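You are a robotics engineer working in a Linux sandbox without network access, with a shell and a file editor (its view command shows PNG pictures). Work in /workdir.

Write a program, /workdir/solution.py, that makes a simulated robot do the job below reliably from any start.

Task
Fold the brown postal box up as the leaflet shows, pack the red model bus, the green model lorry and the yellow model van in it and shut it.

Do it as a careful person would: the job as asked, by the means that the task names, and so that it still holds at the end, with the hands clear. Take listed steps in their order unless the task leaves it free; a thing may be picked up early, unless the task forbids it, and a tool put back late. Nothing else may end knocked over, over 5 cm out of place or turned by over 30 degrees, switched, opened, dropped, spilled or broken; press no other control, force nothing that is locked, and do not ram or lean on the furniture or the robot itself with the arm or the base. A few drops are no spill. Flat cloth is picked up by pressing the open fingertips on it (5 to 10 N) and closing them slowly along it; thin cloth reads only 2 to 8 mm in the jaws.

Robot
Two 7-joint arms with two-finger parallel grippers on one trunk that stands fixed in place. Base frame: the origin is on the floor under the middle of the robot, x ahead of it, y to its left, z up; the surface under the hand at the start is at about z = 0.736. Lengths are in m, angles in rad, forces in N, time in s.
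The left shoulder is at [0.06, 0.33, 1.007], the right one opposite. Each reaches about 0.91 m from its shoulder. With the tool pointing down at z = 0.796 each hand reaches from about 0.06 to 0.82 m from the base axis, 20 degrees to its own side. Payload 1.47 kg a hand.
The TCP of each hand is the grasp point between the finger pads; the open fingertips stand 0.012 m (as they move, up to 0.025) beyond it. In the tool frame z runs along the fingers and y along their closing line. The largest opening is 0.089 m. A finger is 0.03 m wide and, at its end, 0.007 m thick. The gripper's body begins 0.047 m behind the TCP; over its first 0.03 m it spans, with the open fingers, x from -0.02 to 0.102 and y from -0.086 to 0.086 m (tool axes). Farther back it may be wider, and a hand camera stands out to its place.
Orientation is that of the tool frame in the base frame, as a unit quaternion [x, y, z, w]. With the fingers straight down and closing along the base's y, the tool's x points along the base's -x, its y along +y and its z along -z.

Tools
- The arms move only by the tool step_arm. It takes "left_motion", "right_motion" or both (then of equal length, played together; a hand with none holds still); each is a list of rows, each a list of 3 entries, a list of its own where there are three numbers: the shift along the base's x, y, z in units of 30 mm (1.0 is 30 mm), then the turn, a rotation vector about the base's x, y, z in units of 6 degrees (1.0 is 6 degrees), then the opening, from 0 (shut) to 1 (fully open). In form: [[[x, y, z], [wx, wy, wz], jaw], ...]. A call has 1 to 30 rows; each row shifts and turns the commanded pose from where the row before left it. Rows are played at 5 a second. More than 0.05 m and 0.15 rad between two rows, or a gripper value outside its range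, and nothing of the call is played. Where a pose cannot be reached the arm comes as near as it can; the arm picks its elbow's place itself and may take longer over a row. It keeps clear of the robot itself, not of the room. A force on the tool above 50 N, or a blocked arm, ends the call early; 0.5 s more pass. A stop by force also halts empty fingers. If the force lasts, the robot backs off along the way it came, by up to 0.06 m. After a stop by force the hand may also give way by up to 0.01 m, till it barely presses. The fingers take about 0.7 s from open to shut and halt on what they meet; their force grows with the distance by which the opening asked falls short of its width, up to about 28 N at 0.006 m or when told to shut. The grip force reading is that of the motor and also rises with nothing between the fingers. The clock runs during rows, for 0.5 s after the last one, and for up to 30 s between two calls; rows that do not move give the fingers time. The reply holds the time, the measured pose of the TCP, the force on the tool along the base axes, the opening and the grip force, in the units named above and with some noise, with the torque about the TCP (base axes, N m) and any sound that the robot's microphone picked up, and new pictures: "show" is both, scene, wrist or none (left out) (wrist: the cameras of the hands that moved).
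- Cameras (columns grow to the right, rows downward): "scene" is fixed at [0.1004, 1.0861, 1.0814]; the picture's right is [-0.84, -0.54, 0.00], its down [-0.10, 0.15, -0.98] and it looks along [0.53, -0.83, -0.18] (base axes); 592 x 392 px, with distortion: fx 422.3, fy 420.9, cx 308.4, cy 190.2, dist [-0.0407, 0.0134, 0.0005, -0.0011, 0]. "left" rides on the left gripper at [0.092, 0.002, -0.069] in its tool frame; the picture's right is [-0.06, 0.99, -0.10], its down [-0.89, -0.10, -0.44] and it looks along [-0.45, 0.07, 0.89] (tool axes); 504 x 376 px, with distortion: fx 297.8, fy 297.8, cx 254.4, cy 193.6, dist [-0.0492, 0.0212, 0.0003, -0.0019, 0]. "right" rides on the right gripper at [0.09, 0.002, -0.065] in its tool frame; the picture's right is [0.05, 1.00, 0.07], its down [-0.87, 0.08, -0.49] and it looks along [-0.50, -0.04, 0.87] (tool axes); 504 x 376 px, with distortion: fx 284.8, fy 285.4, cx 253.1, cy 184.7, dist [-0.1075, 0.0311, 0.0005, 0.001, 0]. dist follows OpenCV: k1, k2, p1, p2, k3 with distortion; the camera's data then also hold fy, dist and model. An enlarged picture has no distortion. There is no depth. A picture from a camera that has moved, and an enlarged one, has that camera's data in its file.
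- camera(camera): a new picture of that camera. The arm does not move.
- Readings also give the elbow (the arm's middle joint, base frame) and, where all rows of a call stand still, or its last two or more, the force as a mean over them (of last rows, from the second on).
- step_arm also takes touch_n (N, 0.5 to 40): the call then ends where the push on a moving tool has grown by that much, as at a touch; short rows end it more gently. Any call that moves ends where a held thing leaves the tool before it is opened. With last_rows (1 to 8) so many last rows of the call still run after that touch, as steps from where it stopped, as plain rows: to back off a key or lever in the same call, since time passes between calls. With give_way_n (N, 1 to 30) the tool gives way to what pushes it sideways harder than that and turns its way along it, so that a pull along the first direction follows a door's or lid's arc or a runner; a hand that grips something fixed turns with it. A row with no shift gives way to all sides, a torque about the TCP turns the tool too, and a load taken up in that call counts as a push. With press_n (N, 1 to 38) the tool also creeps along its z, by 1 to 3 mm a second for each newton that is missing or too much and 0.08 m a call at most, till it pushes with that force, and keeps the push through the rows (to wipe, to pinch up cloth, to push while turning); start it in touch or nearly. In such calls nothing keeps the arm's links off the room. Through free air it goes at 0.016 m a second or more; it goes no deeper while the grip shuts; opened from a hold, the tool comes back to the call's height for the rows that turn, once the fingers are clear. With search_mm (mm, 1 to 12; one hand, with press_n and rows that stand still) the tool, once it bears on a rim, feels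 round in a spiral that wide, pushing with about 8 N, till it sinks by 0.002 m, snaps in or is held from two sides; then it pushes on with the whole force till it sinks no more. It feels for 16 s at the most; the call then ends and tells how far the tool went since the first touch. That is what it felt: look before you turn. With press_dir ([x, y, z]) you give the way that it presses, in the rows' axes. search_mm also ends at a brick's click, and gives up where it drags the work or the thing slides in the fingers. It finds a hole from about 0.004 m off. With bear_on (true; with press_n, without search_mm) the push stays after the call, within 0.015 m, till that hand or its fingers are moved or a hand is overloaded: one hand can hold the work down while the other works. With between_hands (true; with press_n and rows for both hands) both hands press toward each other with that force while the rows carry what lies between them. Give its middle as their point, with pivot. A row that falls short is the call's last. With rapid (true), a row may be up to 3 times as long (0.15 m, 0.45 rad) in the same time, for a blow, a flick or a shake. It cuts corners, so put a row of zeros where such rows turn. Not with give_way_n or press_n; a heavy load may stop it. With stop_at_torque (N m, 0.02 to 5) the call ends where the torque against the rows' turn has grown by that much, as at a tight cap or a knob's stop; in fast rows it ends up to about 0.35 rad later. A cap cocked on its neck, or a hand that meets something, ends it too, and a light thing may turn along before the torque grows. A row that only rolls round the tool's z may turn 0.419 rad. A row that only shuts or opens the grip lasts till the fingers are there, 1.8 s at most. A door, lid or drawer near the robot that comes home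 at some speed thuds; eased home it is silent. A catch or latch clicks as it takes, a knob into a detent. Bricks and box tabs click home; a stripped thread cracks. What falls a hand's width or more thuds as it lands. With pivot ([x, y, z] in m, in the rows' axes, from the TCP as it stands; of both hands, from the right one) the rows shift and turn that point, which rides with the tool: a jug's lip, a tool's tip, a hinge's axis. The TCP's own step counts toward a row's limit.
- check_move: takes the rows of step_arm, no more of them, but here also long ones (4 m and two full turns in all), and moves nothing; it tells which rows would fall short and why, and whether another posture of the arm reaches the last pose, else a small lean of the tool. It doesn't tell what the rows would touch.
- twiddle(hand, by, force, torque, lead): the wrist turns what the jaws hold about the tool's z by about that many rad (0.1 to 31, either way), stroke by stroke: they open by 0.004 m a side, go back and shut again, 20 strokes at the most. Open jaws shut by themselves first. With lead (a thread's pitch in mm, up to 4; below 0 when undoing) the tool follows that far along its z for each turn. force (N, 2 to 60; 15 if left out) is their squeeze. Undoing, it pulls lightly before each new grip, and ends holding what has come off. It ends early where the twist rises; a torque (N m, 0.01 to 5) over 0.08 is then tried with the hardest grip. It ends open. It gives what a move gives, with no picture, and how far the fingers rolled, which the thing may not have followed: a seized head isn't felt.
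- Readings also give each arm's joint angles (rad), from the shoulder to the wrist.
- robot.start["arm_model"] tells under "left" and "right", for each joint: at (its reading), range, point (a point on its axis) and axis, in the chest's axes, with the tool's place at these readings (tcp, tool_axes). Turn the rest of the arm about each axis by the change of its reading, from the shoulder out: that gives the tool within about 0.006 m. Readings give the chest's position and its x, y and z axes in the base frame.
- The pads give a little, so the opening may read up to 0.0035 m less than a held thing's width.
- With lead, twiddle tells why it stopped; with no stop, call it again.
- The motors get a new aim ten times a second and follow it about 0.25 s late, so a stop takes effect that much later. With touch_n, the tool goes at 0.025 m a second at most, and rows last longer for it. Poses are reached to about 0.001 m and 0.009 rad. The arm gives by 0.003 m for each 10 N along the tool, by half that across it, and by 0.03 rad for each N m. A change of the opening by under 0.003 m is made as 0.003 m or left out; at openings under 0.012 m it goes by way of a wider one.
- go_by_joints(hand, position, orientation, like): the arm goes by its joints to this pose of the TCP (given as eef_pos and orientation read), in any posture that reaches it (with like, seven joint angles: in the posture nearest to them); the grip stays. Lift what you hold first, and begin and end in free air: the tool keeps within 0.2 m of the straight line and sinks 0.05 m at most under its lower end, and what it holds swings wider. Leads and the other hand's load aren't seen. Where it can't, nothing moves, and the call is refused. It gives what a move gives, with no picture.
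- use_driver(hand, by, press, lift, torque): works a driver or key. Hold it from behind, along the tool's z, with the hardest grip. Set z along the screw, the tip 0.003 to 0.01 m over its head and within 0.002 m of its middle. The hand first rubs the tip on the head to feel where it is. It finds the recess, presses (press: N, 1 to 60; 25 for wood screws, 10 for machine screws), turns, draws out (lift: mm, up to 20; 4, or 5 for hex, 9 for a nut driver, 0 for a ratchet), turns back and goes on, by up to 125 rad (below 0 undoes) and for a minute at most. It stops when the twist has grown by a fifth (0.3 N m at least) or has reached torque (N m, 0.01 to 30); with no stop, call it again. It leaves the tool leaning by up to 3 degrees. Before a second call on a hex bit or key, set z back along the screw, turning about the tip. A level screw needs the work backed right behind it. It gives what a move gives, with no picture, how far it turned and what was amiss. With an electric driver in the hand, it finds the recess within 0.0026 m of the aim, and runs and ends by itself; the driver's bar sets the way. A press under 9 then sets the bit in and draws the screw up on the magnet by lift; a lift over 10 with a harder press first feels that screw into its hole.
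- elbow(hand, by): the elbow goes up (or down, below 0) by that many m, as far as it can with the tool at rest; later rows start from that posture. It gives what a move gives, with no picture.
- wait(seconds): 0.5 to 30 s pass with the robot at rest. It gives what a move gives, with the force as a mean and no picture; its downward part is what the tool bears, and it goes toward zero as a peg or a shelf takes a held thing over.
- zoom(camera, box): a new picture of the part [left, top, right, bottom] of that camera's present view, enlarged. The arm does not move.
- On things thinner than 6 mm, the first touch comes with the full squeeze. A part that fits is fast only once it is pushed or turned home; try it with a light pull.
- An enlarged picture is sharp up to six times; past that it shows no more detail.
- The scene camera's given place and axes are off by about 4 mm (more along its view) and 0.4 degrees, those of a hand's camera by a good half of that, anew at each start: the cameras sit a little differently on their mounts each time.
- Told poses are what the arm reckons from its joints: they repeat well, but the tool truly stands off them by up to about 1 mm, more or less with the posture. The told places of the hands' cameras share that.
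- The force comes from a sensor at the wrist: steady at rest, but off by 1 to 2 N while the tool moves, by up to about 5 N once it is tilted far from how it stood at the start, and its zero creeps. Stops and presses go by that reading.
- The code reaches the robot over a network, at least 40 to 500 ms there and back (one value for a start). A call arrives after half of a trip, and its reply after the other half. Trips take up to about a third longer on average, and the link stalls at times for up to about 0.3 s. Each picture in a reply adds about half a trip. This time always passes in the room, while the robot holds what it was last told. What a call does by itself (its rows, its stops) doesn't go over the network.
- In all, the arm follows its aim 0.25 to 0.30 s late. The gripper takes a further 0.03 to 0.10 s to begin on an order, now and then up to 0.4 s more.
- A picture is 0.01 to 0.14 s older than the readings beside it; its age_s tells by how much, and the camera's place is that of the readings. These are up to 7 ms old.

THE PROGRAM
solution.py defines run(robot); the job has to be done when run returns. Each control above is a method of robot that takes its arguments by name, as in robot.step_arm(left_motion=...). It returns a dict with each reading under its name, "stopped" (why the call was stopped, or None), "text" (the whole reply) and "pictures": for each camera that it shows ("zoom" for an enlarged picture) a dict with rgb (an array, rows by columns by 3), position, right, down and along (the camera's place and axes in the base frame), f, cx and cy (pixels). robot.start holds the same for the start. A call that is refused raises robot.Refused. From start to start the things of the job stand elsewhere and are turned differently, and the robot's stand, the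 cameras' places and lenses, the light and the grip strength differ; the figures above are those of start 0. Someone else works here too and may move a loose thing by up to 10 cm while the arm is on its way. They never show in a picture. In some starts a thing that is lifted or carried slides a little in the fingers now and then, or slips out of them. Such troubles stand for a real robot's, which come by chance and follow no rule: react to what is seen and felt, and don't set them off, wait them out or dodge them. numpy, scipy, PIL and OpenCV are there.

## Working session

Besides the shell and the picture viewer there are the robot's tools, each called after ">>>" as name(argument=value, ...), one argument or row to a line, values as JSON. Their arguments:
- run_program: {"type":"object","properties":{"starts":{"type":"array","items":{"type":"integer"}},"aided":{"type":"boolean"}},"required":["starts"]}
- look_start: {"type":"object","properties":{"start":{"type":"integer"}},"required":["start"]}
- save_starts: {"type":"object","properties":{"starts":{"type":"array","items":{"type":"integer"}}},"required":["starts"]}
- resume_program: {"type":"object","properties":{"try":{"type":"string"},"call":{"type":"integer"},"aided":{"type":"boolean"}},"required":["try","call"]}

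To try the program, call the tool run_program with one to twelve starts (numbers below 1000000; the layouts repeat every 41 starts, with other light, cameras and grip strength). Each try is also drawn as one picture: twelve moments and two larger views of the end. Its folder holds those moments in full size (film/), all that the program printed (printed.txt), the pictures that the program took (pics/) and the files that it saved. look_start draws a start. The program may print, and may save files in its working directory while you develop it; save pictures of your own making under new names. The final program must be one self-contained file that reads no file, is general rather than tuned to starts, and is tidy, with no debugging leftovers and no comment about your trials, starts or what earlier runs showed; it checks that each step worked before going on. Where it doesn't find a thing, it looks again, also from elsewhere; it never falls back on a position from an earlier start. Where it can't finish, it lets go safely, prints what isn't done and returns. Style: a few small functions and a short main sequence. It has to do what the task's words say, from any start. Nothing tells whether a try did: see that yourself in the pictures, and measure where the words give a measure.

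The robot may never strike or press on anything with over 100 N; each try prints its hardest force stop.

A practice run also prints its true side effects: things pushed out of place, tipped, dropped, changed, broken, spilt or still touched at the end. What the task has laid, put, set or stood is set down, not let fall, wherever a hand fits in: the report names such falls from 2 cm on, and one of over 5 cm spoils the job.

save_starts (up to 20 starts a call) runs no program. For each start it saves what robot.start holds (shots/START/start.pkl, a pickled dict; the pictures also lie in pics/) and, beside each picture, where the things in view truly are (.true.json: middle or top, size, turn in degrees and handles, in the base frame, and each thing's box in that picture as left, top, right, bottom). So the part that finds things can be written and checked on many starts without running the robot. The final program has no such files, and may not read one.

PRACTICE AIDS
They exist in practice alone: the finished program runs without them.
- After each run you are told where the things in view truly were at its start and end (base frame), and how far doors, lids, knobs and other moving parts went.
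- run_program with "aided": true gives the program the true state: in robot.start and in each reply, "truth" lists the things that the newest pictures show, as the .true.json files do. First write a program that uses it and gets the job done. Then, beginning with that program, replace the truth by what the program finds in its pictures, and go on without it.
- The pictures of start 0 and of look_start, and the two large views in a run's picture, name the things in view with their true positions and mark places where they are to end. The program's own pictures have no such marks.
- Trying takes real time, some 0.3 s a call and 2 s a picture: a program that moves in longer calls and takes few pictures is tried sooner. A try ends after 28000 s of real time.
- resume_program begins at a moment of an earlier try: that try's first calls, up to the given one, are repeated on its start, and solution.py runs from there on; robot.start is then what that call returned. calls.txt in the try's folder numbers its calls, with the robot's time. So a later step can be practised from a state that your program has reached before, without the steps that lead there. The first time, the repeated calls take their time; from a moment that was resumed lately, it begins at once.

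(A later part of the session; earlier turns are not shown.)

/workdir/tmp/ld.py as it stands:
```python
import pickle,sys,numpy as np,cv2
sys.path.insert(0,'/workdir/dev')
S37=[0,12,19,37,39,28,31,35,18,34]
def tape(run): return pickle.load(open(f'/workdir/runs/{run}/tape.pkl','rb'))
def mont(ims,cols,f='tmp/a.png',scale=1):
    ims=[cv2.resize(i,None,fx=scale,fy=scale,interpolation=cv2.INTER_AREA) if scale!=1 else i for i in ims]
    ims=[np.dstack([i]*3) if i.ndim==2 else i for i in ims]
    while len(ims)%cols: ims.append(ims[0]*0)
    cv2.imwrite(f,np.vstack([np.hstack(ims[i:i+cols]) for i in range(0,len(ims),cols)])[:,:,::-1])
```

```bash
cd /workdir && cat src/d_see.py src/e_map.py src/f_plan.py src/g_look.py
```

```text
# ---------------------------------------------------------------- seeing

CELL = 4
MAP = np.stack(np.meshgrid(np.arange(100, 960, CELL), np.arange(-560, 720, CELL), indexing='ij'), -1)


def filled(shape, polygons):
    mask = np.zeros(shape[:2], np.uint8)
    for polygon in polygons:
        cv2.fillPoly(mask, [np.round(np.clip(polygon, -4000, 4000) * 8).astype(np.int32)], 1, shift=3)
    return mask


def sample(image, pixels, outside=0.):
    pixels = np.asarray(pixels, np.float32)
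    return cv2.remap(image.astype(np.float32), pixels[..., 0], pixels[..., 1], cv2.INTER_LINEAR, borderValue=[outside] * 3)


class Picture:
    """A hand camera's picture. card is +1 where it is brown, -1 where it is not and 0 where it is black."""

    def __init__(self, hand, data):
        self.hand, self.data = hand, data
        self.eye = np.array(data['position']) * 1000
        self.axes = np.array([data['right'], data['down'], data['along']])
        self.rgb = cv2.GaussianBlur(np.asarray(data['rgb'], np.float32), (0, 0), .8)
        red, blue = self.rgb[..., 0], self.rgb[..., 2]
        self.warmth = (red - blue) / (red + blue + 10)
        self.card = np.clip((self.warmth - .14) / .05, -1, 1) * (self.rgb.max(2) > 36)

    def project(self, points, mount=np.zeros(6)):
        """Pixels of base-frame points; mount is the camera's shift and turn from its told place."""
        seen = ((points - self.eye) @ self.axes.T - mount[:3]) @ Rotation.from_rotvec(mount[3:], degrees=True).as_matrix()
        x, y = np.moveaxis(seen[..., :2] / np.maximum(seen[..., 2:], 5), -1, 0)
        k1, k2, p1, p2 = self.data.get('dist', np.zeros(4))[:4]
        r2 = np.minimum(x * x + y * y, 2)
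        gain = 1 + k1 * r2 + k2 * r2 ** 2 + 2 * (p1 * y + p2 * x) * (r2 < 2)
        return np.stack([self.data['cx'] + self.data['f'] * (x * gain + p2 * r2),
                         self.data['cy'] + self.data.get('fy', self.data['f']) * (y * gain + p1 * r2)], -1)

    def from_above(self, image, z, grid=MAP, mount=np.zeros(6)):
        return sample(image, self.project(np.insert(grid.astype(float), 2, z, -1), mount))


def search_box(box, pictures, yaws):
    """Puts the box where its silhouette best covers the brown in the pictures."""
    maps = [np.pad(p.from_above(p.card, box['z']), 80) for p in pictures]
    here, best = np.array([box['x'], box['y']]), (-np.inf,)
    for yaw in yaws:
        score = 0
        for picture, brown in zip(pictures, maps):
            eye = picture.eye
            shadows = [eye[:2] + (f[:, :2] - eye[:2]) * (eye[2] - box['z']) / (eye[2] - f[:, 2:])
                       for f in Box(box, yaw=yaw).faces(eye)]
            inside = filled((161, 161), [(s - here)[:, ::-1] / CELL + 80 for s in shadows]).astype(np.float32)
            score = score + cv2.matchTemplate(brown, 2 * inside - cv2.dilate(inside, np.ones((11, 11))), cv2.TM_CCORR)
        best = max(best, (score.max(), *MAP[np.unravel_index(score.argmax(), score.shape)], yaw))
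    box['x'], box['y'], box['yaw'] = best[1:]


def silhouette(box, picture, mount):
    return filled(picture.card.shape, [picture.project(f, mount) for f in box.faces(picture.eye)])


def match_outline(box, picture, mount, reach):
    """Points of the box's silhouette and, across it, where the card is seen to end; also how many were sought."""
    mask = silhouette(box, picture, mount)
    steps = np.arange(-reach - 3, reach + 3.1, .5)
    matches, sought = [], 0
    for name in PANELS:
        corners = box.face(name, picture.eye)
        runs = [np.linspace(a, b, int(np.linalg.norm(b - a) / 5) + 2) for a, b in zip(corners, np.roll(corners, -1, 0))]
        ends = np.stack([np.vstack([r[:-1] for r in runs]), np.vstack([r[1:] for r in runs])])
        a, b = (picture.project(box.folded(name, e), mount) for e in ends)
        at, normal = (a + b) / 2, turned(b - a, 90) / (np.linalg.norm(b - a, axis=1, keepdims=True) + 1e-9)
        behind, ahead = sample(mask, [at - 2.5 * normal, at + 2.5 * normal], np.nan)
        normal *= np.where(behind > ahead, 1, -1)[:, None]
        lines = at[:, None] + steps[:, None] * normal[:, None]
        rgb, warmth = sample(picture.rgb, lines, np.nan), sample(picture.warmth, lines)
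        free = (abs(behind - ahead) > .9) & (sample(mask, lines[:, steps > 3]).max(1) < .5)
        free &= (rgb[:, [0, -1]].max(2).min(1) > 36) & np.isfinite(rgb).all((1, 2))
        fall = -ndimage.gaussian_filter1d(np.nan_to_num(rgb[..., 0] - rgb[..., 2]), 1.5, order=1)
        peak, row = fall[:, 6:-6].argmax(1) + 6, np.arange(len(at))
        found = free & (warmth[row, peak - 6] - warmth[row, peak + 6] > .1)
        sought += free.sum()
        if found.any():
            matches.append((picture, name, ends.mean(0)[found], lines[row, peak][found], normal[found]))
    return matches, sought


def fit_box(box, mounts, pictures, loose, mount_play=0):
    """Fits the entries of box named in loose (name: how far off it may be) to the card's outline.

    With mount_play the cameras' mounts are fitted too. Returns the share of the outline that agrees.
    """
    first = np.array([box[k] for k in loose] + [v for h in SIDE for v in mounts[h] if mount_play], float)
    spread = np.array(list(loose.values()) + ([3, 3, 3, .3, .3, .3] * 2 if mount_play else []), float)

    def misses(change):
        values = first + change * spread
        box.update(zip(loose, values))
        mounts.update(zip(SIDE, values[len(loose):].reshape(-1, 6)))
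        return np.concatenate([((p.project(box.folded(name, points), mounts[p.hand]) - seen) * normal).sum(1)
                               for p, name, points, seen, normal in matches] + [2 * change])

    change = np.zeros(len(first))
    for reach in (12, 6, 4):
        found = [match_outline(box, p, mounts[p.hand], reach) for p in pictures]
        matches = [m for f in found for m in f[0]]
        change = least_squares(misses, change, loss='cauchy', f_scale=reach / 5, max_nfev=8).x
    return (abs(misses(change)[:-len(change)]) < 2).sum() / max(sum(f[1] for f in found), 40)


def measure(box, mounts, pictures, angles):
    """Fits the box's place and the creases that should have come to these angles, but may be anywhere."""
    def likeness(panel, angle):
        guess = Box(box, **{panel: angle})
        return sum((silhouette(guess, p, mounts[p.hand]) * p.card).sum() for p in pictures) - 4 * abs(angle - angles[panel])

    box.update(angles)
    for _ in range(2):
        for panel in [*angles] * 2:
            box[panel] = max(range(-35, 100, 10), key=lambda angle: likeness(panel, angle))
        agreed = fit_box(box, mounts, pictures, dict(dict.fromkeys(angles, 10), x=10, y=10, yaw=4))
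    return agreed


def front_edge(steps, views):
    """The line x = a + b y, farthest from the robot, along which the views agree that the shade steps."""
    offsets, slopes, y = np.arange(130, 470, 2), np.arange(-.2, .2, .005), np.arange(-320, 480, CELL)
    x = offsets[:, None, None] + slopes[:, None] * y
    cells = (np.stack(np.broadcast_arrays(y, x), -1).reshape(-1, len(y), 2) - MAP[0, 0, ::-1]) / CELL
    support = (sample(steps, cells).sum(1) / (sample(views, cells).sum(1) + 60)).reshape(x.shape[:2])
    best = support.max(1)
    row = np.flatnonzero((best == ndimage.maximum_filter1d(best, 15)) & (best > .6 * best.max()))[-1]
    return offsets[row], slopes[support[row].argmax()]


def map_table(box, pictures):
    """Finds the table's front edge and whatever stands on it: what most views show as brown or sharp."""
    marks = steps = views = 0
    for hand in SIDE:
        own = [p for p in pictures if p.hand == hand]
        fingers = ndimage.binary_dilation(np.max([p.rgb.max(2) for p in own], 0) < 60, iterations=8)
        for p in own:
            view = ndimage.binary_erosion(p.from_above(~fingers, box['z']) > .99, iterations=2) * 1
            shade = p.from_above(np.log(cv2.GaussianBlur(p.rgb, (0, 0), 1) + 20), box['z'])
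            along, across = (abs(ndimage.gaussian_filter(shade, (.7, .7, 0), o)).max(2) for o in ((1, 0, 0), (0, 1, 0)))
            sharp = ndimage.white_tophat(np.hypot(along, across), 5)
            marks += view * ((sharp > .04) | (p.from_above(p.warmth, box['z']) > .22))
            steps += view * np.minimum(sharp / .02, 1) * (along > 2 * across)
            views += view
    blank = filled(MAP.shape, [(f[:, :2] - MAP[0, 0])[:, ::-1] / CELL for f in box.faces(pictures[0].eye)])
    beside = ~ndimage.binary_dilation(blank, iterations=3)
    edge = front_edge(steps * beside, views * beside)
    taken = (2 * marks > views) & beside & (MAP[..., 0] > edge[0] + edge[1] * MAP[..., 1] + 14)
    areas = ndimage.label(ndimage.distance_transform_edt(~taken, CELL) > 40)[0]
    free = ndimage.distance_transform_edt(areas != np.median(areas[blank > 0]), CELL) < 40
    return Table(edge, ndimage.distance_transform_edt(free, CELL) - ndimage.distance_transform_edt(~free, CELL))


# ---------------------------------------------------------------- where to work

class Table:
    def __init__(self, edge, room):
        self.edge, self.room = edge, room

    def depth(self, xy):
        """How far points are behind the front edge."""
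        return xy[..., 0] - self.edge[0] - self.edge[1] * xy[..., 1]

    def clearance(self, xy):
        return ndimage.map_coordinates(self.room, np.moveaxis((xy - MAP[0, 0]) / CELL, -1, 0), order=1, mode='nearest')


def around(*left_half):
    """Points on and in a symmetrical outline."""
    corners = np.array(both_ways(*left_half), float)
    rim = np.vstack([np.linspace(a, b, int(np.linalg.norm(b - a) / 25) + 1, endpoint=False)
                     for a, b in zip(corners, np.roll(corners, -1, 0))])
    return np.vstack([rim, (rim[::3] + rim.mean(0)) / 2])


def placed(places, points):
    """Box-frame points in the base frame, for each place [x, y, yaw]."""
    return places[..., None, :2] + turned(points, places[..., None, 2])


BLANK = around((-180, 82), (-127, 126), (-107, 137), (107, 137), (233, 125), (298, 66))
TRAY = around((-73, 88), (130, 88), (177, 125), (233, 125), (298, 66))
MIDDLE, HANDLE = (59, 0), (30, 86)

# For each stage: the card's outline, further room for the hands and their cameras, the farthest and
# nearest places of each wrist, and the X that must be on the table.
Stage = namedtuple('Stage', 'outline room left right supported')
SIDES = Stage(BLANK, [*around((-140, 168), (140, 168)), (130, 200), (185, 195)],
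              [(-90, 60), (-130, 150), (90, 90)], [(92, -78)], -90)
FRONT = Stage(np.vstack([TRAY, around((-180, 82), (-73, 88))]), around((-200, 30), (-180, 30)),
              [(-215, 38), (-215, -10)], [(112, -76)], -132)
WINGS = Stage(TRAY, [*around((180, 145), (230, 145), (312, 140)), (200, 200), (262, 190)],
              [(205, 107), HANDLE], [(205, -107)], -40)
BACK = Stage(TRAY, [*around((298, 30), (320, 30)), (300, 112)], [(340, 0), HANDLE], [(-70, -55)], -50)
SHUT = Stage(TRAY * .8, around((-73, 130), (73, 130)), [(-165, 0), (200, 0)], [(185, -95), (0, 42)], -60)


def overreach(hand, wrists, nearest=255):
    distance = np.linalg.norm(wrists - SHOULDER[hand], axis=-1)
    return np.maximum(distance - 705, nearest - distance).max(-1)


def turning_overreach(middles):
    return np.max([overreach(hand, middles[..., None, :] + [(-55, 135 * s), (55, 135 * s)], 280) for hand, s in SIDE.items()], 0)


def strain(table, stage, places):
    """How badly each place suits the stage: about 1.4 for each mm that it falls short, and below 0 with some to spare."""
    faults = [6 - table.clearance(placed(places, np.vstack([stage.outline, stage.room]))).min(-1),
              overreach('left', placed(places, stage.left)), overreach('right', placed(places, stage.right)),
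              -table.depth(placed(places, [(stage.supported, 0)]))[..., 0], 3 * (abs(places[..., 2]) - 26)]
    if stage is FRONT:
        # A finger can't get at the inner wall's end if that lies right on the table's edge.
        faults.append(9 - abs(table.depth(placed(places, [(-178, -10)]))[..., 0]))
    short = np.max(faults, 0)
    return np.maximum(short, 0) + .4 * np.maximum(short, -15) + .3 * abs(places[..., 2])


def best_place(table, stage, now):
    places = np.stack(np.meshgrid(np.arange(340, 640, 4), np.arange(-60, 300, 8), np.arange(-21, 22, 3)), -1).reshape(-1, 3)
    return places[(strain(table, stage, places) + .03 * np.linalg.norm(places[:, :2] - now[:2], axis=1)).argmin()]


def cramp(table, card):
    """How near the card's points come to other things, over each way."""
    return (np.maximum(15 - table.clearance(card).min(-1), 0) ** 2 + .1 * np.maximum(-table.depth(card).min(-1), 0)).mean(1)


def clear_way(table, stage, now, goal):
    """Places on a curve to the goal, bent so that the tray brushes nothing."""
    bends = np.array(list(product(range(-80, 81, 16), range(-80, 81, 16), range(-12, 13, 6))))
    share = np.linspace(0, 1, 15)[:, None]
    ways = now + share * (goal - now) + np.sin(np.pi * share) * bends[:, None]
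    costs = cramp(table, placed(ways, stage.outline)) + .01 * np.linalg.norm(bends * (1, 1, 3), axis=1)
    return ways[(costs + np.maximum(overreach('left', placed(ways, [HANDLE])).max(1), 0)).argmin()]


def turning_spot(table, now, goal):
    """Where to turn the blank about its middle, so that it brushes nothing on its way to the goal."""
    start, end = placed(np.array([now, goal]), [MIDDLE])[:, 0]
    spots = np.stack(np.meshgrid(np.arange(380, 700, 12), np.arange(-100, 400, 12)), -1).reshape(-1, 1, 2)
    first, turn, last = (np.clip(np.linspace(0, 3, 37) - k, 0, 1)[:, None] for k in range(3))
    xy = start + first * (spots - start) + last * (end - spots)
    card = xy[..., None, :] + turned(BLANK - MIDDLE, now[2] + turn * (goal[2] - now[2]))
    costs = cramp(table, card) + .01 * np.linalg.norm(np.diff(xy, axis=1), axis=2).sum(1)
    costs += 100 * np.maximum(np.maximum(turning_overreach(spots) + 35, 110 - table.depth(spots)), 0)[:, 0]
    return spots[costs.argmin(), 0]


# ---------------------------------------------------------------- finding the box and making room

def place_of(box):
    return np.array([box['x'], box['y'], box['yaw']])


def parked(hand):
    return np.array([*{'left': (360, 460), 'right': (290, -170)}[hand], 1000, 180 * SIDE[hand], 0, 0, FULL_GAP])


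def survey(arms):
    """Looks all round, finds the flat blank, feels its height, calibrates the cameras on it and maps the table."""
    for y in (50, 100, 150):
        views = [{hand: [np.array([430 + 70 * cos_sin(yaw)[0], y + 185 * s, 1015, yaw * s, 0, 0, FULL_GAP])] * 2
                  for hand, s in SIDE.items()} for yaw in (0, 90, 180, 270)]
        pictures = []
        for hand in sorted(SIDE, key=lambda hand: SIDE[hand] * arms.aim[hand][1]):
            arms.untwist(hand, views[0][hand][0])
        for view in views:
            arms.move(view)
            pictures += arms.pictures()
        box = Box(dict.fromkeys(PANELS, 0), x=480, y=100, z=740, yaw=0)
        search_box(box, pictures, range(-180, 180, 4))
        if fit_box(box, arms.mounts, pictures, dict(x=20, y=20, z=20, yaw=5)) < .3:
            continue
        arms.hop(box.clear_height(), {'left': box.pose([0, 0, 20], 180 - box['yaw']), 'right': parked('right')})
        arms.go('left', box.pose([0, 0, 20], 180 - box['yaw']))
        require(not arms.go('left', shifted(arms.aim['left'], z=-36), step=2, touch_n=3), 'the table is not felt')
        box['z'] = arms.measured('left')[2] - 3
        arms.go('left', shifted(arms.aim['left'], z=100), parked('left'))
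        if fit_box(box, arms.mounts, pictures, dict(x=20, y=20, yaw=5), mount_play=True) > .8:
            return box, map_table(box, pictures)
    raise Failed('the flat box is not found')


def look(arms, box, angles={}):
    """Measures the box from above, and searches for it if it was moved."""
    for aside in (0, 60, -60):
        x, y = np.clip(box.point([40, 0, 0])[:2], (420, -30), (520, 150)) + (aside / 2, aside)
        view = {hand: np.array([x, y + 120 * s, box['z'] + 240, 270 * s, 0, 0, FULL_GAP]) for hand, s in SIDE.items()}
        arms.hop(box.clear_height(), view)
        for hand in SIDE:
            if abs(arms.last[f'{hand}_joint angles'][2] + ELBOW_IN[hand]) > .25:
                arms.untwist(hand, view[hand])
        pictures = arms.pictures()
        for search in (False, True):
            guess = Box(box, **angles)
            if search:
                search_box(guess, pictures, box['yaw'] + np.arange(-72, 73, 4))
            if measure(guess, arms.mounts, pictures, angles) > .7:
                return box.update(guess)
    raise Failed('the box is not found')


def approach(arms, box, goals):
    """Takes the hands over the box and, if it is still in its place, down to their goals."""
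    arms.hop(box.clear_height(), goals)
    guess = Box(box)
    agreed = fit_box(guess, arms.mounts, arms.pictures(), dict(x=2, y=2, yaw=.7))
    require(agreed > .3 and abs(place_of(guess) - place_of(box)).max() < 8, 'the box has been moved')
    arms.move({hand: [goal] for hand, goal in goals.items()})


def slide_blank(arms, box, to, turn):
    """Presses shut fingers on the flat blank and takes its middle toward a point; two hands can also turn it."""
    middle = box.point([*MIDDLE, 0])[:2]
    sides = SIDE
    if turning_overreach(np.array([middle, to])).max() > 0:
        sides, turn = {min(SIDE, key=lambda hand: overreach(hand, np.array([middle, to]))): 0}, 0
    ways = {hand: [] for hand in sides}
    for hand, share in product(sides, np.linspace(0, 1.15, 7)):  # The card lags behind the fingers.
        xy = middle + share * (to - middle) + turned((0, 100 * sides[hand]), (share - .575) * 1.2 * turn)
        ways[hand].append(np.array([*xy, box['z'] + 4 - 10 * give(hand, xy), 270 * SIDE[hand], 0, 6 * sides[hand], 0]))
    approach(arms, box, {hand: shifted(ways[hand][0], z=16) if hand in ways else parked(hand) for hand in SIDE})
    arms.move({hand: [way[0]] * 2 for hand, way in ways.items()}, step=7)
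    ways = {hand: [shifted(pose, z=(arms.force(hand)[2] - 10) * give(hand, pose[:2])) for pose in ways[hand]] for hand in ways}
    arms.move({hand: [way[0], *way, way[-1], shifted(way[-1], z=20)] for hand, way in ways.items()}, step=7)


def place_blank(arms, box, table):
    """Slides the flat blank to where both hands reach it and nothing is in their way."""
    goal = best_place(table, SIDES, place_of(box))
    spot = turning_spot(table, place_of(box), goal)
    for _ in range(18):
        if strain(table, SIDES, place_of(box)) < strain(table, SIDES, goal) + 7:
            break
        turn = goal[2] - box['yaw']
        if abs(turn) < 12:
            attempt(slide_blank, arms, box, placed(goal, [MIDDLE])[0], turn)
        else:
            arrived = np.linalg.norm(box.point([*MIDDLE, 0])[:2] - spot) < 40
            attempt(slide_blank, arms, box, spot, np.clip(turn, -48, 48) * arrived)
        look(arms, box)
    require(strain(table, SIDES, place_of(box)) < 40, 'the blank does not slide to where it can be folded')


def drag_tray(arms, box, places):
    way = [Frame(x=x, y=y, z=box['z'], yaw=yaw).pose([*HANDLE, 34], 180) for x, y, yaw in places]
    start, end = with_gap(way[0], 36), with_gap(way[-1], 36)
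    approach(arms, box, {'left': start, 'right': parked('right')})
    arms.go('left', way[0], way[0], *way, way[-1], end, end, step=10)
    box['x'], box['y'], box['yaw'] = places[-1]


def place_tray(arms, box, table, stage):
    """Takes the tray by a side wall to a place that suits the stage."""
    goal = best_place(table, stage, place_of(box))
    for _ in range(3):
        if strain(table, stage, place_of(box)) < max(strain(table, stage, goal) + 7, 1):
            return
        attempt(drag_tray, arms, box, clear_way(table, stage, place_of(box), goal))
        look(arms, box)
```

```bash
cd /workdir && cat src/h_fold.py src/i_pack.py src/j_shut.py src/z_main.py
```

```text
# ---------------------------------------------------------------- folding

class Crease:
    """Poses for a hand that closes across a panel's crease, at the given place along it."""

    def __init__(self, box, panel, along):
        hinge = np.array(PANELS[panel][1], float)
        self.box, self.panel, self.out = box, panel, np.sign(hinge)
        self.point = np.where(hinge, hinge, along)
        self.hand, self.yaw = 'right' if hinge[1] < 0 else 'left', 180 * self.out[1] or 270

    def at(self, out, z, lean=6, gap=44):
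        """The outer fingertip stands that far outside the crease, and the hand leans outward."""
        return self.box.pose([*(self.point + self.out * out), z], self.yaw, self.out * lean, gap, self.out)

    def holder(self):
        """Where the other hand holds the card down meanwhile."""
        x, y = self.out
        if y:
            return self.box.pose([.95 * self.point[0], -y * 34, 18], -y * 270, (0, -y * 16), 60)
        return self.box.pose([33, -20, 18], -215, (16.4, -11.5), 40) if x < 0 else self.box.pose([-30, -5, 18], -15, (-8, -10))


def set_about(arms, crease, start):
    """Brings the working hand to its start while the other pins the card, braced against its push."""
    box, hand = crease.box, OTHER[crease.hand]
    approach(arms, box, {crease.hand: start, hand: crease.holder()})
    touch = shifted(arms.aim[hand], z=-11)
    arms.go(hand, touch, shifted(touch, (SHOULDER[hand] - touch[:2]) / 90, -26 * give(hand, touch[:2])), step=5)
    for _ in range(2):
        arms.press(hand, 28, .6 * (arms.force(hand)[:2] + turned(4 * crease.out, box['yaw'])))


def prise_up(arms, crease, length):
    """Presses a fingertip against the flat panel's edge and lifts it far enough that it stays ajar."""
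    hand, depth = crease.hand, 9
    arms.aim_here(hand)
    arms.go(hand, *(crease.at(length + out, z) for out, z in ((7, 1), (2, 1), (2, -1), (2, -1), (-depth, -1))), step=4)
    for _ in range(2):
        missing = 12 - arms.force(hand) @ [*turned(crease.out, crease.box['yaw']), -.4]
        if missing > 1.5:
            depth += min(missing, 4)
            arms.go(hand, crease.at(length - depth, -1), step=3)
    arms.go(hand, *(crease.at((length - depth) * c + s, 1 + (length - 4) * s - c) for c, s in map(cos_sin, range(5, 56, 5))), step=7)
    arms.go(hand, crease.at(length + 4, .7 * length, 12), crease.at(length + 4, 2, 12), step=10)


def overfold(arms, crease, length, angle):
    """Pushes a panel of that length round its crease to the angle, holds it there and lets it spring back."""
    def arc(turn):
        # An end panel hangs on panels that aren't held, so the hand leans inward to keep those down.
        middle = 16 if crease.out[1] else -10
        lean, below = np.interp(turn, [30, 60, 95, 150], [12, middle, middle, 28]), np.interp(turn, [100, 140], [19, 10])
        (c, s), (down_c, down_s) = cos_sin(turn), cos_sin(max(turn, 90 - lean))
        return crease.at(length * c - below * down_c + 1.5 * s, 2 + length * s - below * down_s - c, lean, np.interp(turn, [60, 130], [44, 24]))

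    now = crease.box[crease.panel]
    set_about(arms, crease, crease.at(length * cos_sin(now)[0] + 9, 15))
    if now < 14:
        prise_up(arms, crease, length)
    require(arms.go(crease.hand, *map(arc, np.linspace(max(now - 10, 28), angle, 20)), step=7, touch_n=35), f'the {crease.panel} jams')
    arms.wait(5)
    arms.go(crease.hand, arc(125), crease.at(0, length - 10, 15, 30), crease.at(30, length - 5, 6, 60), step=10)


def fold_side(arms, box, hand):
    overfold(arms, Crease(box, f'{hand} side', 0), 50.5, 158)


def fold_ears(arms, box, hand):
    """Sweeps each ear inward by its lower tip, so that its side stays upright, and pinches it against that side."""
    def finger(end, x, y, gap, lean=0, pad=-1):
        return box.pose([end * x, s * y, 8.5], s * 180, (0, s * lean), gap, (0, s * pad))

    s = SIDE[hand]
    sweep = ((134, 100, 0, 10), (132, 78, 0, 10), (121, 56, 0, 10), (103, 45, 62), (84, 44, 62), (70, 47, 62), (57, 54, 62))
    set_about(arms, Crease(box, f'{hand} side', 0), shifted(finger(-1, 120, 138, 0, 10), z=65))
    for end in (-1, 1):
        arms.hop(box['z'] + 75, {hand: finger(end, 120, 138, 0, 10)})
        arms.aim_here(hand)
        arms.go(hand, finger(end, 120, 138, 0, 10))
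        arms.go(hand, *(finger(end, *pose) for pose in sweep), *[finger(end, 46, 88, 17, pad=1)] * 2, step=9)
        arms.go(hand, finger(end, 90, 112, 88, pad=1), step=12)


def fold_inner_wall(arms, box):
    overfold(arms, Crease(box, 'inner wall', -10), 47.5, 155)


def carry_up(arms, crease, length, lean):
    """Grips the upright panel that stands that far from the crease, and takes it round a quarter turn."""
    def carried(turn):
        (c, s), (lean_c, lean_s) = cos_sin(turn), cos_sin(lean * turn / 90)
        return crease.at(length * c - 23 * lean_s, 1.5 + 23 * lean_c + (length - .5) * s, -lean * turn / 90, 0)

    set_about(arms, crease, crease.at(length + 30, 22, 6, 60))
    arms.go('left', carried(0), carried(0), step=8)
    require(arms.grips('left'), f'there is no grip to raise the {crease.panel} by')
    arms.go('left', *map(carried, np.linspace(5, 89, 16)), step=20)


def raise_front_wall(arms, box):
    crease = Crease(box, 'front wall', 10)
    carry_up(arms, crease, 57, 18)
    arms.go('left', crease.at(10, 80, -10, 50), crease.at(50, 70, 10, 80), step=12)


def lock_inner_wall(arms, box):
    """Rolls the inner wall down over the ears and pinches it home while the other hand presses from above."""
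    crease, top = Crease(box, 'front wall', 38), box.pose([-66, -55, 58], -180, (0, -20))
    set_about(arms, crease, crease.at(53, 36, 20, 80))
    arms.clicks = 0
    roll = ((32, 38, 22, 80), (16, 47, 30, 80), (3.5, 51, 38, 80), (3, 51, 38, 48), (2.5, 48, 12, 44), (2.5, 37, 2, 42), (2.5, 27, 2, 36))
    arms.go('left', *(crease.at(*pose) for pose in roll), step=7)
    arms.go('left', crease.at(2, 21, 2, 24), *[crease.at(1.5, 16, 0, 12)] * 2, step=4)
    for _ in range(3):
        arms.hop(box['z'] + 85, {'right': top})
        arms.go('right', top, step=6)
        arms.press('right', 12, rows=6)
        arms.go('left', *[crease.at(-3.5, 13, 0, 0)] * 2, step=4)
        arms.press('right', 35, rows=10)
        arms.go('left', *[crease.at(18, 16, 0, 50)] * 4, step=8)
        if arms.clicks >= 2:
            return
    raise Failed('the tabs do not click home')


def fold_wing(arms, box, hand):
    overfold(arms, Crease(box, f'{hand} wing', 205), 42.5, 168)


def fold_flap(arms, box):
    overfold(arms, Crease(box, 'flap', 0), 42.3, 140)


def raise_back_wall(arms, box):
    crease = Crease(box, 'back wall', 0)
    carry_up(arms, crease, 184.2, 30)
    arms.wait(4)
    arms.go('left', crease.at(20, 210, -10, 60), crease.at(40, 240, 0, 60), step=12)


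# ---------------------------------------------------------------- packing

def redness(rgb):
    red, green, blue = np.moveaxis(rgb, -1, 0)
    return (red - green - np.maximum(green - blue, 0)) / (3 * red + 60) - .08


def greenness(rgb):
    red, green, blue = np.moveaxis(rgb, -1, 0)
    return (green - np.maximum(1.22 * red + 2, 1.03 * blue + 1)) / (green / 2 + 10)


def yellowness(rgb):
    return (rgb[..., :2].min(-1) - rgb[..., 2]) / (rgb.max(-1) + 20) - .38


def paleness(rgb):
    """Above 0 where the colour is pale and even."""
    slope = np.max([ndimage.gaussian_gradient_magnitude(np.log(rgb[..., i] + 20), .7) for i in (0, 2)], 0)
    return np.where((rgb.min(-1) > .55 * rgb.max(-1)) & (rgb.max(-1) > 50), .12 - 3 * slope, -1)


# For each model: what marks out its colour, its length, and its Y in the box.
MODELS = {'bus': (redness, 73, 42), 'lorry': (greenness, 66, 0), 'van': (yellowness, 58, -42)}


def roofs(mark, length, slack=14):
    """Middle and direction of the marked patches that have a roof's shape, the likeliest first."""
    patches = []
    for level in (-.06, -.03, 0, .03, .06, .09):
        mask = cv2.morphologyEx((mark > level).astype(np.uint8), cv2.MORPH_OPEN, np.ones((3, 3)))
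        for contour in cv2.findContours(mask, cv2.RETR_LIST, cv2.CHAIN_APPROX_SIMPLE)[0]:
            middle, (a, b), yaw = cv2.minAreaRect(contour)
            if abs(max(a, b) - length) < slack and 14 < min(a, b) < 37:
                likeness = -cv2.contourArea(contour, True) / (a * b) - abs(min(a, b) - 22) / 60 - abs(max(a, b) - length) / 150
                patches.append((likeness, middle, yaw + 90 * (b > a)))
    return [(np.array(middle), yaw) for likeness, middle, yaw in sorted(patches, reverse=True) if likeness > .5]


def lorries(rgb, bodies):
    """Middle and direction of each pale body together with a green cab at its end."""
    square = np.stack(np.meshgrid(range(-10, 11), range(-10, 11)), -1)
    return [(middle + turned((11 * end, 0), yaw), yaw) for (middle, yaw), end in product(bodies, (1, -1))
            if (greenness(sample(rgb, middle + turned((34 * end, 0), yaw) + square)) > 0).mean() > .1]


def see_model(picture, mount, name, z, slack=14):
    """The place of a model that stands at the height z, or None. Its length may look off by slack."""
    corner = picture.eye[:2] - 230
    rgb = picture.from_above(picture.rgb, z + 22, corner + np.stack(np.meshgrid(range(460), range(460)), -1), mount)
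    unseen = ndimage.binary_dilation(rgb.max(2) == 0, iterations=4)  # A patch that is cut off merges with this.
    colour, length, _ = MODELS[name]
    found = lorries(rgb, roofs(np.where(unseen, 1, paleness(rgb)), 43)) if name == 'lorry' else []
    for middle, yaw in found or roofs(np.where(unseen, 1, colour(rgb)), length, slack):
        return Frame(zip('xy', corner + middle), z=z, yaw=yaw)


def find_models(arms, box, names, spots, earlier):
    """Looks down from one spot after another until all these models are seen. Returns those that were."""
    places, glimpses = {}, {}
    for x, y in spots:
        # Far to the right there is only known to be room where a model has been seen.
        y = max(y, min([-150] + [place['y'] for place in [*earlier, *places.values()]]))
        view = np.array([x, y, box['z'] + 200, -180, -20, 0, FULL_GAP])
        arms.hop(box.clear_height(), {'left': parked('left'), 'right': view})
        picture, = arms.pictures(['right'])
        for name, (seen, slack) in product(names, ((places, 14), (glimpses, 55))):
            if place := see_model(picture, arms.mounts['right'], name, box['z'] + 9, slack):
                seen.setdefault(name, place)
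        if len(places) == len(names):
            break
    require(places or glimpses, f'the {" and the ".join(names)} cannot be found')
    return glimpses | places


def elbow_room(places, name):
    """How far the fingers are from the other models' middle lines when they take this one."""
    fingers = places[name].point(list(product((-16, 0, 16), (-26, 26), [0])))
    lines = [places[other].point([(x, 0, 0) for x in range(-25, 26, 5)]) for other in places if other != name]
    return min([np.linalg.norm(fingers[:, None] - line, axis=2).min() for line in lines], default=0)


def over_model(box, place):
    """The pose above a model, that way round in which the hand's camera has most room."""
    def room(yaw):
        camera = place.point([0, 0, 0])[:2] + turned((-95, 0), yaw)
        return min(np.linalg.norm(camera - box.point([170, 0, 0])[:2]) - 150, camera[1] + 400, camera[0] - 230)

    yaw = max(place['yaw'] % -180 + np.array([0, -180]), key=lambda yaw: room(yaw) - 1000 * (yaw < -310))
    return place.pose([0, 0, 100], yaw - place['yaw'], gap=36)


def lay_flat(arms, box, place):
    """Strokes the fingertips over a model, which tips it if it has come to stand on end."""
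    above = with_gap(over_model(box, place), 14)
    stroke = turned((55, 0), (place['yaw'] + 90) % 180 - 90)
    arms.hop(box.clear_height(), {'right': shifted(above, -stroke)})
    arms.go('right', shifted(above, -stroke, -52), shifted(above, stroke, -52), step=5, touch_n=4)


def lies_in(box, place):
    return (abs(turned((place_of(place) - place_of(box))[:2], -box['yaw'])) < (65, 82)).all()


def pick(arms, box, name, place):
    arms.hop(box.clear_height(), {'right': over_model(box, place)})
    arms.go('right', over_model(box, place))
    near = see_model(arms.pictures(['right'])[0], arms.mounts['right'], name, place['z']) or place
    shift, turn = np.split(place_of(near) - place_of(place), [2])
    require(np.linalg.norm(shift) < 30, f'the {name} has been moved')
    above = arms.aim['right'] + [*shift, -68, (turn[0] + 90) % 180 - 90, 0, 0, 0]
    arms.go('right', above, step=20)
    arms.go('right', shifted(above, z=-44), step=3, touch_n=4)
    require(arms.aim['right'][2] < box['z'] + 16, f'something is in the way beside the {name}')
    grip = shifted(arms.aim['right'], z=4)
    arms.go('right', grip, *[with_gap(grip, 14)] * 2, shifted(with_gap(grip, 14), z=60), step=10)


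def set_down(arms, box, name):
    """Carries the model in over the side wall and lowers it until the floor takes it."""
    def berth(z, y=MODELS[name][2]):
        return box.pose([2, y, z], -180, gap=14)

    for way in ([berth(74, -170)], [berth(74), berth(40)]):
        require(arms.grips('right'), f'the {name} is not in the grip')
        arms.go('right', *way, step=20)
    arms.go('right', berth(1), step=3, touch_n=3)
    held, down = arms.grips('right'), with_gap(arms.aim['right'], 37)
    arms.go('right', down, down, shifted(down, z=60), step=10)
    require(held, f'the {name} has slipped out')


def pack(arms, box):
    """Packs the models: first one that has slipped into the box, else the least tried with most room around it."""
    def urgency(name):
        return lies_in(box, places[name]), min(elbow_room(places, name), 40) - 30 * tries[name]

    left, tries, earlier = list(MODELS), dict.fromkeys(MODELS, 0), []
    spots = [(390, -150), (490, -300), (320, -300), (490, -70), (330, -70), (max(box['x'] - 60, 330), box['y'])]
    for _ in range(14):
        places = find_models(arms, box, left, spots, earlier)
        earlier += places.values()
        name = max(places, key=urgency)
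        if tries[name]:
            attempt(lay_flat, arms, box, places[name])
        tries[name] += 1
        packed = attempt(pick, arms, box, name, places[name]) and attempt(set_down, arms, box, name)
        if packed or lies_in(box, places[name]) and tries[name] > 3:
            left.remove(name)
        else:
            spots.append(spots.pop(0))
        look(arms, box, {'back wall': 35})
        if not left:
            return
    raise Failed(f'the {" and the ".join(left)} cannot be packed')


# ---------------------------------------------------------------- shutting

def on_lid(box, angle, reach, lean=0, gap=84):
    """The outer fingertip lies on the lid, that far from its crease, with the back wall upright."""
    c, s = cos_sin(angle)
    return Crease(box, 'back wall', 0).at(1.5 * c - reach * s, 52.6 + reach * c + 1.5 * s, lean, gap)


def on_flap(box, angle, flap, depth):
    """As on_lid, while the other fingertip holds the flap at its angle, that far down its face."""
    c, s = cos_sin(flap)
    along, down = 49 + depth * c + 1.5 * s, 1.5 + depth * s - 1.5 * c
    return on_lid(box, angle, 84, 90 - angle - np.degrees(np.arctan2(down, along)), np.hypot(along, down))


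def swing_lid_over(arms, box):
    """Pushes the lid up and forward from behind while the other hand holds the front wall down."""
    def behind(turn, out=1.5):
        c, s = cos_sin(turn)
        return Crease(box, 'back wall', 0).at(184.2 * c + out, 184.2 * s - np.interp(turn, [55, 90], [11, 24]), 0, 84)

    def holder(x, y, z):
        return box.pose([x, y, z], -180, (-5, -27))

    now = box['back wall'] + .72 * box['lid']
    approach(arms, box, {'left': behind(now, 22), 'right': holder(-68, -62, 72)})
    arms.go('right', holder(-68, -62, 56), step=5)
    arms.press('right', 15)
    arms.go('left', *map(behind, np.linspace(now, 90, 12)), *(on_lid(box, angle, 108) for angle in (8, 16, 24, 30)), step=18)
    arms.pressing.clear()
    arms.go('right', holder(-68, -68, 64), holder(-68, -110, 70), step=8)
    arms.aim_here('right')
    arms.go('right', holder(-60, -170, 95))
    arms.untwist('right', box.pose([-55, -185, 100], -180, (0, -15)))
    arms.go('left', on_lid(box, 40, 106), on_lid(box, 48, 102), step=8)


def shut(arms, box):
    """Brings the lid over, tucks the flap in and presses the lid down while the other hand backs the box."""
    def backer(x, y, z, lean=20):
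        return box.pose([x, y, z], -180, (lean, -lean))

    swing_lid_over(arms, box)
    box.update(zip('xy', box.point([-5, 0, 0])))  # Once it is let go, the push on the lid slides the box.
    arms.go('left', on_lid(box, 55, 90, 12), on_lid(box, 58, 84, 24, 80), step=8)
    arms.go('right', backer(115, -140, 80, 10), backer(125, 0, 50))
    arms.go('right', backer(86.5, 0, 38), step=8)
    tuck = ((58, 45, 28), (58, 65, 28), (58, 85, 28), (60, 108, 28), (68, 108, 28), (76, 107, 27), (80, 100, 20))
    home = [on_lid(box, 84, 84, 0, 60), on_lid(box, 87, 85, 10, 60), on_lid(box, 92, 90, 10, 60)]
    if arms.go('left', *(on_flap(box, *pose) for pose in tuck), *home, step=5, touch_n=20):
        arms.wait(5)
    arms.go('left', shifted(with_gap(arms.aim['left'], 70), z=35), step=5)
    arms.go('right', backer(125, 0, 50), backer(135, -140, 80, 10), step=15)


# ---------------------------------------------------------------- the job

ANY = -180


def work(arms, box, step, creases, *args):
    """Does a step until its creases are seen far enough round. creases gives their (usual, least) angles."""
    for tries_left in (3, 2, 1, 0):
        if all(box[panel] > least for panel, (_, least) in creases.items()):
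            return
        require(tries_left, f'the {next(iter(creases))} does not stay folded')
        attempt(step, arms, box, *args)
        look(arms, box, {panel: usual for panel, (usual, _) in creases.items()})


def fold_box(arms, box, table):
    place_blank(arms, box, table)
    for hand in SIDE:
        work(arms, box, fold_side, {f'{hand} side': (85, 78), f'{hand} front ear': (-20, ANY), f'{hand} back ear': (-20, ANY)}, hand)
    for hand in SIDE:
        work(arms, box, fold_ears, {f'{hand} front ear': (85, 70), f'{hand} back ear': (85, 65)}, hand)
    place_tray(arms, box, table, FRONT)
    work(arms, box, fold_inner_wall, {'inner wall': (85, 60), 'front wall': (0, ANY)})
    work(arms, box, raise_front_wall, {'front wall': (41, 25), 'inner wall': (65, ANY)})
    work(arms, box, lock_inner_wall, {'front wall': (90, 78), 'wall top': (87, ANY), 'inner wall': (93, ANY)})
    box.update({panel: 90 for panel in PANELS if re.search('side|front|top|inner', panel)})
    place_tray(arms, box, table, WINGS)
    for hand in SIDE:
        work(arms, box, fold_wing, {f'{hand} wing': (95, 86)}, hand)
    place_tray(arms, box, table, BACK)
    work(arms, box, fold_flap, {'flap': (75, 55)})
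    work(arms, box, raise_back_wall, {'back wall': (35, 22), 'flap': (55, ANY)})


def run(robot):
    arms, to_do = Arms(robot), 'folding, packing and shutting the box'
    try:
        box, table = survey(arms)
        fold_box(arms, box, table)
        to_do = 'packing and shutting the box'
        place_tray(arms, box, table, SHUT)
        pack(arms, box)
        to_do = 'shutting the box'
        work(arms, box, shut, {'lid': (93, 85), 'back wall': (88, 80), 'flap': (87, ANY)})
    except (Failed, robot.Refused) as trouble:
        print(f'Not done: {to_do}, because {trouble}.')
        arms.withdraw()
```

```bash
cd /workdir && python3 tmp/j.py 049_start29 205 230 right; python3 tmp/j.py 049_start29 336 346 right; cat tmp/fk.py; cat tmp/j.py
```

```text
207 step_ approach [664.   4. 773.] [ 303. -212. 1132.] [0.44 0.96 0.06 1.17 0.06 0.96 0.44] []
211 step_ prise_up [664.  13. 757.] [ 307. -203. 1115.] [0.47 1.02 0.04 1.1  0.04 0.97 0.47] []
212 step_ prise_up [664.  14. 757.] [ 307. -201. 1112.] [0.47 1.03 0.04 1.09 0.04 0.98 0.48] []
213 step_ prise_up [664.  30. 791.] [ 303. -198. 1117.] [0.49 1.01 0.05 1.02 0.04 1.06 0.5 ] []
214 step_ prise_up [663.   7. 774.] [ 304. -225. 1141.] [0.38 0.93 0.12 1.25 0.12 0.87 0.37] ['the right forearm leant on something, up to 23 N', 'stops so far: 1', 'stopped in row 6 (right hand): the arm was blocked; the commanded pose is now the measured one']
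216 step_ look [498.  -4. 985.] [ 157. -255. 1278.] [ 0.68  0.25 -0.04  1.68  0.01  1.22  2.2 ] ['the right forearm leant on something, up to 11 N', 'stops so far: 1']
217 go_by look [497.  -3. 984.] [ 157. -255. 1278.] [ 0.68  0.25 -0.04  1.68  0.01  1.21  2.2 ] ['stops so far: 1']
220 step_ approach [664.   7. 848.] [ 294. -219. 1153.] [0.43 0.88 0.1  1.1  0.02 1.12 0.47] ['stops so far: 1']
223 step_ approach [665.   8. 774.] [ 306. -213. 1128.] [0.43 0.98 0.09 1.14 0.02 0.98 0.46] ['stops so far: 1']
227 step_ overfold [664.  51. 789.] [ 312. -231. 1132.] [0.33 0.96 0.25 1.2  0.17 0.83 0.34] ['the right forearm leant on something, up to 33 N', 'stops so far: 2', 'stopped in row 17 (right hand): the arm was blocked (forearm on something outside); the commanded pose is now the measured one']
229 step_ look [498.  -2. 982.] [ 159. -258. 1278.] [ 0.61  0.25  0.03  1.69 -0.01  1.2   2.22] ['the right forearm leant on something, up to 7 N', 'stops so far: 2']
230 go_by look [498.  -4. 983.] [ 151. -248. 1278.] [ 0.82  0.25 -0.2   1.69  0.05  1.21  2.18] ['stops so far: 2']
336 step_ pick [335. -69. 865.] [ 149. -404. 1281.] [ 2.01 -0.43 -1.23  2.49 -0.54  0.87 -0.13] ['stops so far: 2']
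338 step_ pick [334. -70. 798.] [ 159. -348. 1287.] [ 2.42 -0.27 -1.7   2.56 -0.5   0.6  -0.17] ['stops so far: 2']
339 step_ pick [335. -70. 765.] [ 189. -341. 1275.] [ 2.68 -0.35 -2.    2.55 -0.66  0.53 -0.05] ['stops so far: 2', "stopped in row 13 (right hand): the force on the tool changed by as much as was asked; the commanded pose now lies on the row's line, as far along as "]
340 step_ pick [334. -70. 830.] [ 144. -370. 1290.] [ 2.12 -0.3  -1.38  2.54 -0.47  0.71 -0.18] ['stops so far: 2']
341 step_ set_down [434. -14. 830.] [ 230. -334. 1251.] [ 2.84 -0.5  -2.08  2.11 -0.58  0.86  1.12] ['stops so far: 2']
342 step_ set_down [434.  65. 829.] [ 283. -308. 1203.] [ 3.03 -0.76 -2.05  1.86 -0.78  1.04  1.32] ['the right forearm leant on something, up to 39 N', 'stops so far: 3', 'stopped in row 6 (right hand): the arm was blocked; the commanded pose is now the measured one']
343 step_ attempt [434.  67. 820.] [ 289. -308. 1196.] [ 3.03 -0.79 -2.04  1.86 -0.83  1.03  1.34] ['the right forearm leant on something, up to 20 N', 'stops so far: 4', 'stopped in row 5 (right hand): the arm was blocked (forearm on something outside); the commanded pose is now the measured one']
344 step_ attempt [434.  67. 819.] [ 289. -308. 1196.] [ 3.03 -0.79 -2.04  1.86 -0.83  1.03  1.34] ['the right forearm leant on something, up to 7 N', 'stops so far: 4']
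345 step_ look [472.  30. 984.] [ 222. -316. 1256.] [ 2.93 -0.49 -1.99  1.66 -0.46  1.3   2.6 ] ['the right forearm leant on something, up to 10 N', 'stops so far: 4']
346 go_by look [472.  30. 983.] [ 148. -242. 1278.] [ 0.84  0.25 -0.14  1.68  0.03  1.21  2.27] ['stops so far: 4']
import sys,glob,pickle,warnings; sys.path[:0]=['/workdir','/workdir/tmp']; warnings.simplefilter('ignore')
from ld import *
exec(''.join(open(f).read() for f in sorted(glob.glob('/workdir/src/*.py'))))
def fk(st,h,q):
    m=st['arm_model'][h]; p=np.array(m['tcp']); R=np.array(m['tool_axes']).T
    for i in range(6,-1,-1):
        r=Rotation.from_rotvec(np.array(m['axis'][i])*(q[i]-m['at'][i])); c=np.array(m['point'][i])
        p=r.apply(p-c)+c; R=r.as_matrix()@R
    return (p+st['chest position'])*1000,R
def ik(st,h,pose,like):
    P=pose[:3]-finger_reach(pose); A=tool_axes(pose)
    def f(q):
        p,R=fk(st,h,q); return np.r_[p-P,300*Rotation.from_matrix(R@A.T).as_rotvec(),2*(q-like)]
    return least_squares(f,like).x
def plain(hand,pose):
    x, y = pose[:2] - SHOULDER[hand]; swing = -SIDE[hand] * np.arctan2(y, x)
    return np.array([swing, -.1, 0, 2, 0, 1.3, swing + np.radians(SIDE[hand] * pose[3] - 180)])
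import sys; sys.path[:0]=['/workdir','/workdir/tmp']
from ld import *
st,rec=tape(sys.argv[1]); h=sys.argv[4] if len(sys.argv)>4 else 'right'
for i in range(int(sys.argv[2]),int(sys.argv[3])+1):
    n,k,r=rec[i-1]
    if n=='camera' or not (h+'_motion' in k or k.get('hand')==h): continue
    print(i,n[:5],r['where'].split('>')[-1][:8],np.round(np.array(r[h+'_eef_pos'])*1000),np.round(np.array(r[h+'_elbow'])*1000),np.round(r[h+'_joint angles'],2),[l[:150] for l in r['text'].split('\n') if not l.startswith(('clock','left_','right_','chest','left joints','right joints'))])
```

```bash
cd /workdir && python3 tmp/j.py 049_start31 238 262 right; python3 tmp/j.py 049_start32 328 336 right; ls runs/049_start29 | head -20; ls runs/049_start29/film
```

```text
239 step_ approach [659.   1. 790.] [ 294. -207. 1143.] [ 0.48  0.92 -0.01  1.2   0.12  0.99  0.42] []
243 step_ prise_up [661.  12. 774.] [ 299. -198. 1126.] [ 0.51  0.98 -0.02  1.13  0.11  1.    0.45] []
244 step_ prise_up [662.  14. 774.] [ 300. -197. 1123.] [ 0.51  1.   -0.02  1.1   0.11  1.01  0.46] []
245 step_ prise_up [661.  30. 808.] [ 296. -194. 1127.] [ 0.52  0.98 -0.02  1.03  0.11  1.09  0.48] []
246 step_ prise_up [660.   3. 778.] [ 300. -220. 1145.] [0.42 0.91 0.05 1.26 0.2  0.89 0.34] []
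247 step_ overfold [660.  58. 803.] [ 302. -228. 1146.] [0.37 0.91 0.17 1.27 0.39 0.79 0.21] ['the right forearm leant on something, up to 29 N', 'stops so far: 1', 'stopped in row 19 (right hand): the arm was blocked (forearm on something outside); the commanded pose is now the measured one']
249 step_ look [ 497.   -4. 1001.] [ 153. -255. 1279.] [ 0.72  0.24 -0.09  1.65  0.02  1.26  2.2 ] ['the right forearm leant on something, up to 8 N', 'stops so far: 1']
250 go_by look [ 496.   -4. 1001.] [ 153. -255. 1279.] [ 0.72  0.24 -0.09  1.65  0.02  1.26  2.2 ] ['stops so far: 1']
253 step_ approach [664.  58. 866.] [ 301. -190. 1112.] [0.51 1.03 0.08 0.77 0.03 1.29 0.46] ['stops so far: 1']
256 step_ approach [664.  58. 790.] [ 307. -188. 1094.] [0.51 1.1  0.08 0.88 0.03 1.12 0.44] ['stops so far: 1']
260 step_ overfold [661.  91. 791.] [ 318. -225. 1112.] [0.33 1.04 0.3  1.11 0.26 0.84 0.21] ['the right forearm leant on something, up to 20 N', 'stops so far: 1']
262 step_ overfold [664.  58. 812.] [ 305. -189. 1101.] [0.51 1.07 0.08 0.86 0.02 1.16 0.45] ['stops so far: 1']
330 step_ find_mod [ 316. -190.  961.] [  -3. -544. 1205.] [ 1.18 -1.   -0.46  2.81 -0.73  1.14  1.14] []
332 step_ lay_flat [ 388. -157.  955.] [ 112. -477. 1260.] [ 1.63 -0.63 -0.99  2.37 -0.56  1.21  0.36] []
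333 step_ lay_flat [ 408. -143.  833.] [ 154. -404. 1280.] [ 2.02 -0.38 -1.53  2.47 -0.56  0.77  0.32] []
334 step_ lay_flat [ 468. -102.  835.] [ 213. -384. 1256.] [ 2.49 -0.49 -1.93  2.2  -0.63  0.86  0.37] ['the right forearm leant on something, up to 24 N', 'stops so far: 1', 'stopped in row 17 (right hand): the arm was blocked; the commanded pose is now the measured one']
335 step_ pick [ 434. -126.  955.] [ 137. -420. 1280.] [ 1.85 -0.44 -1.22  2.2  -0.45  1.14  0.28] ['the right forearm leant on something, up to 13 N', 'stops so far: 1']
336 step_ pick [ 434. -127.  883.] [ 149. -393. 1284.] [ 2.02 -0.35 -1.47  2.31 -0.44  0.92  0.25] ['stops so far: 1']
calls.txt
film
film.png
log.txt
marks.pkl
pics
printed.txt
solution.py
tape.pkl
00_0s.png
01_53s.png
02_78s.png
03_123s.png
04_154s.png
05_215s.png
06_273s.png
07_384s.png
08_479s.png
09_673s.png
10_792s.png
11_930s.png
```

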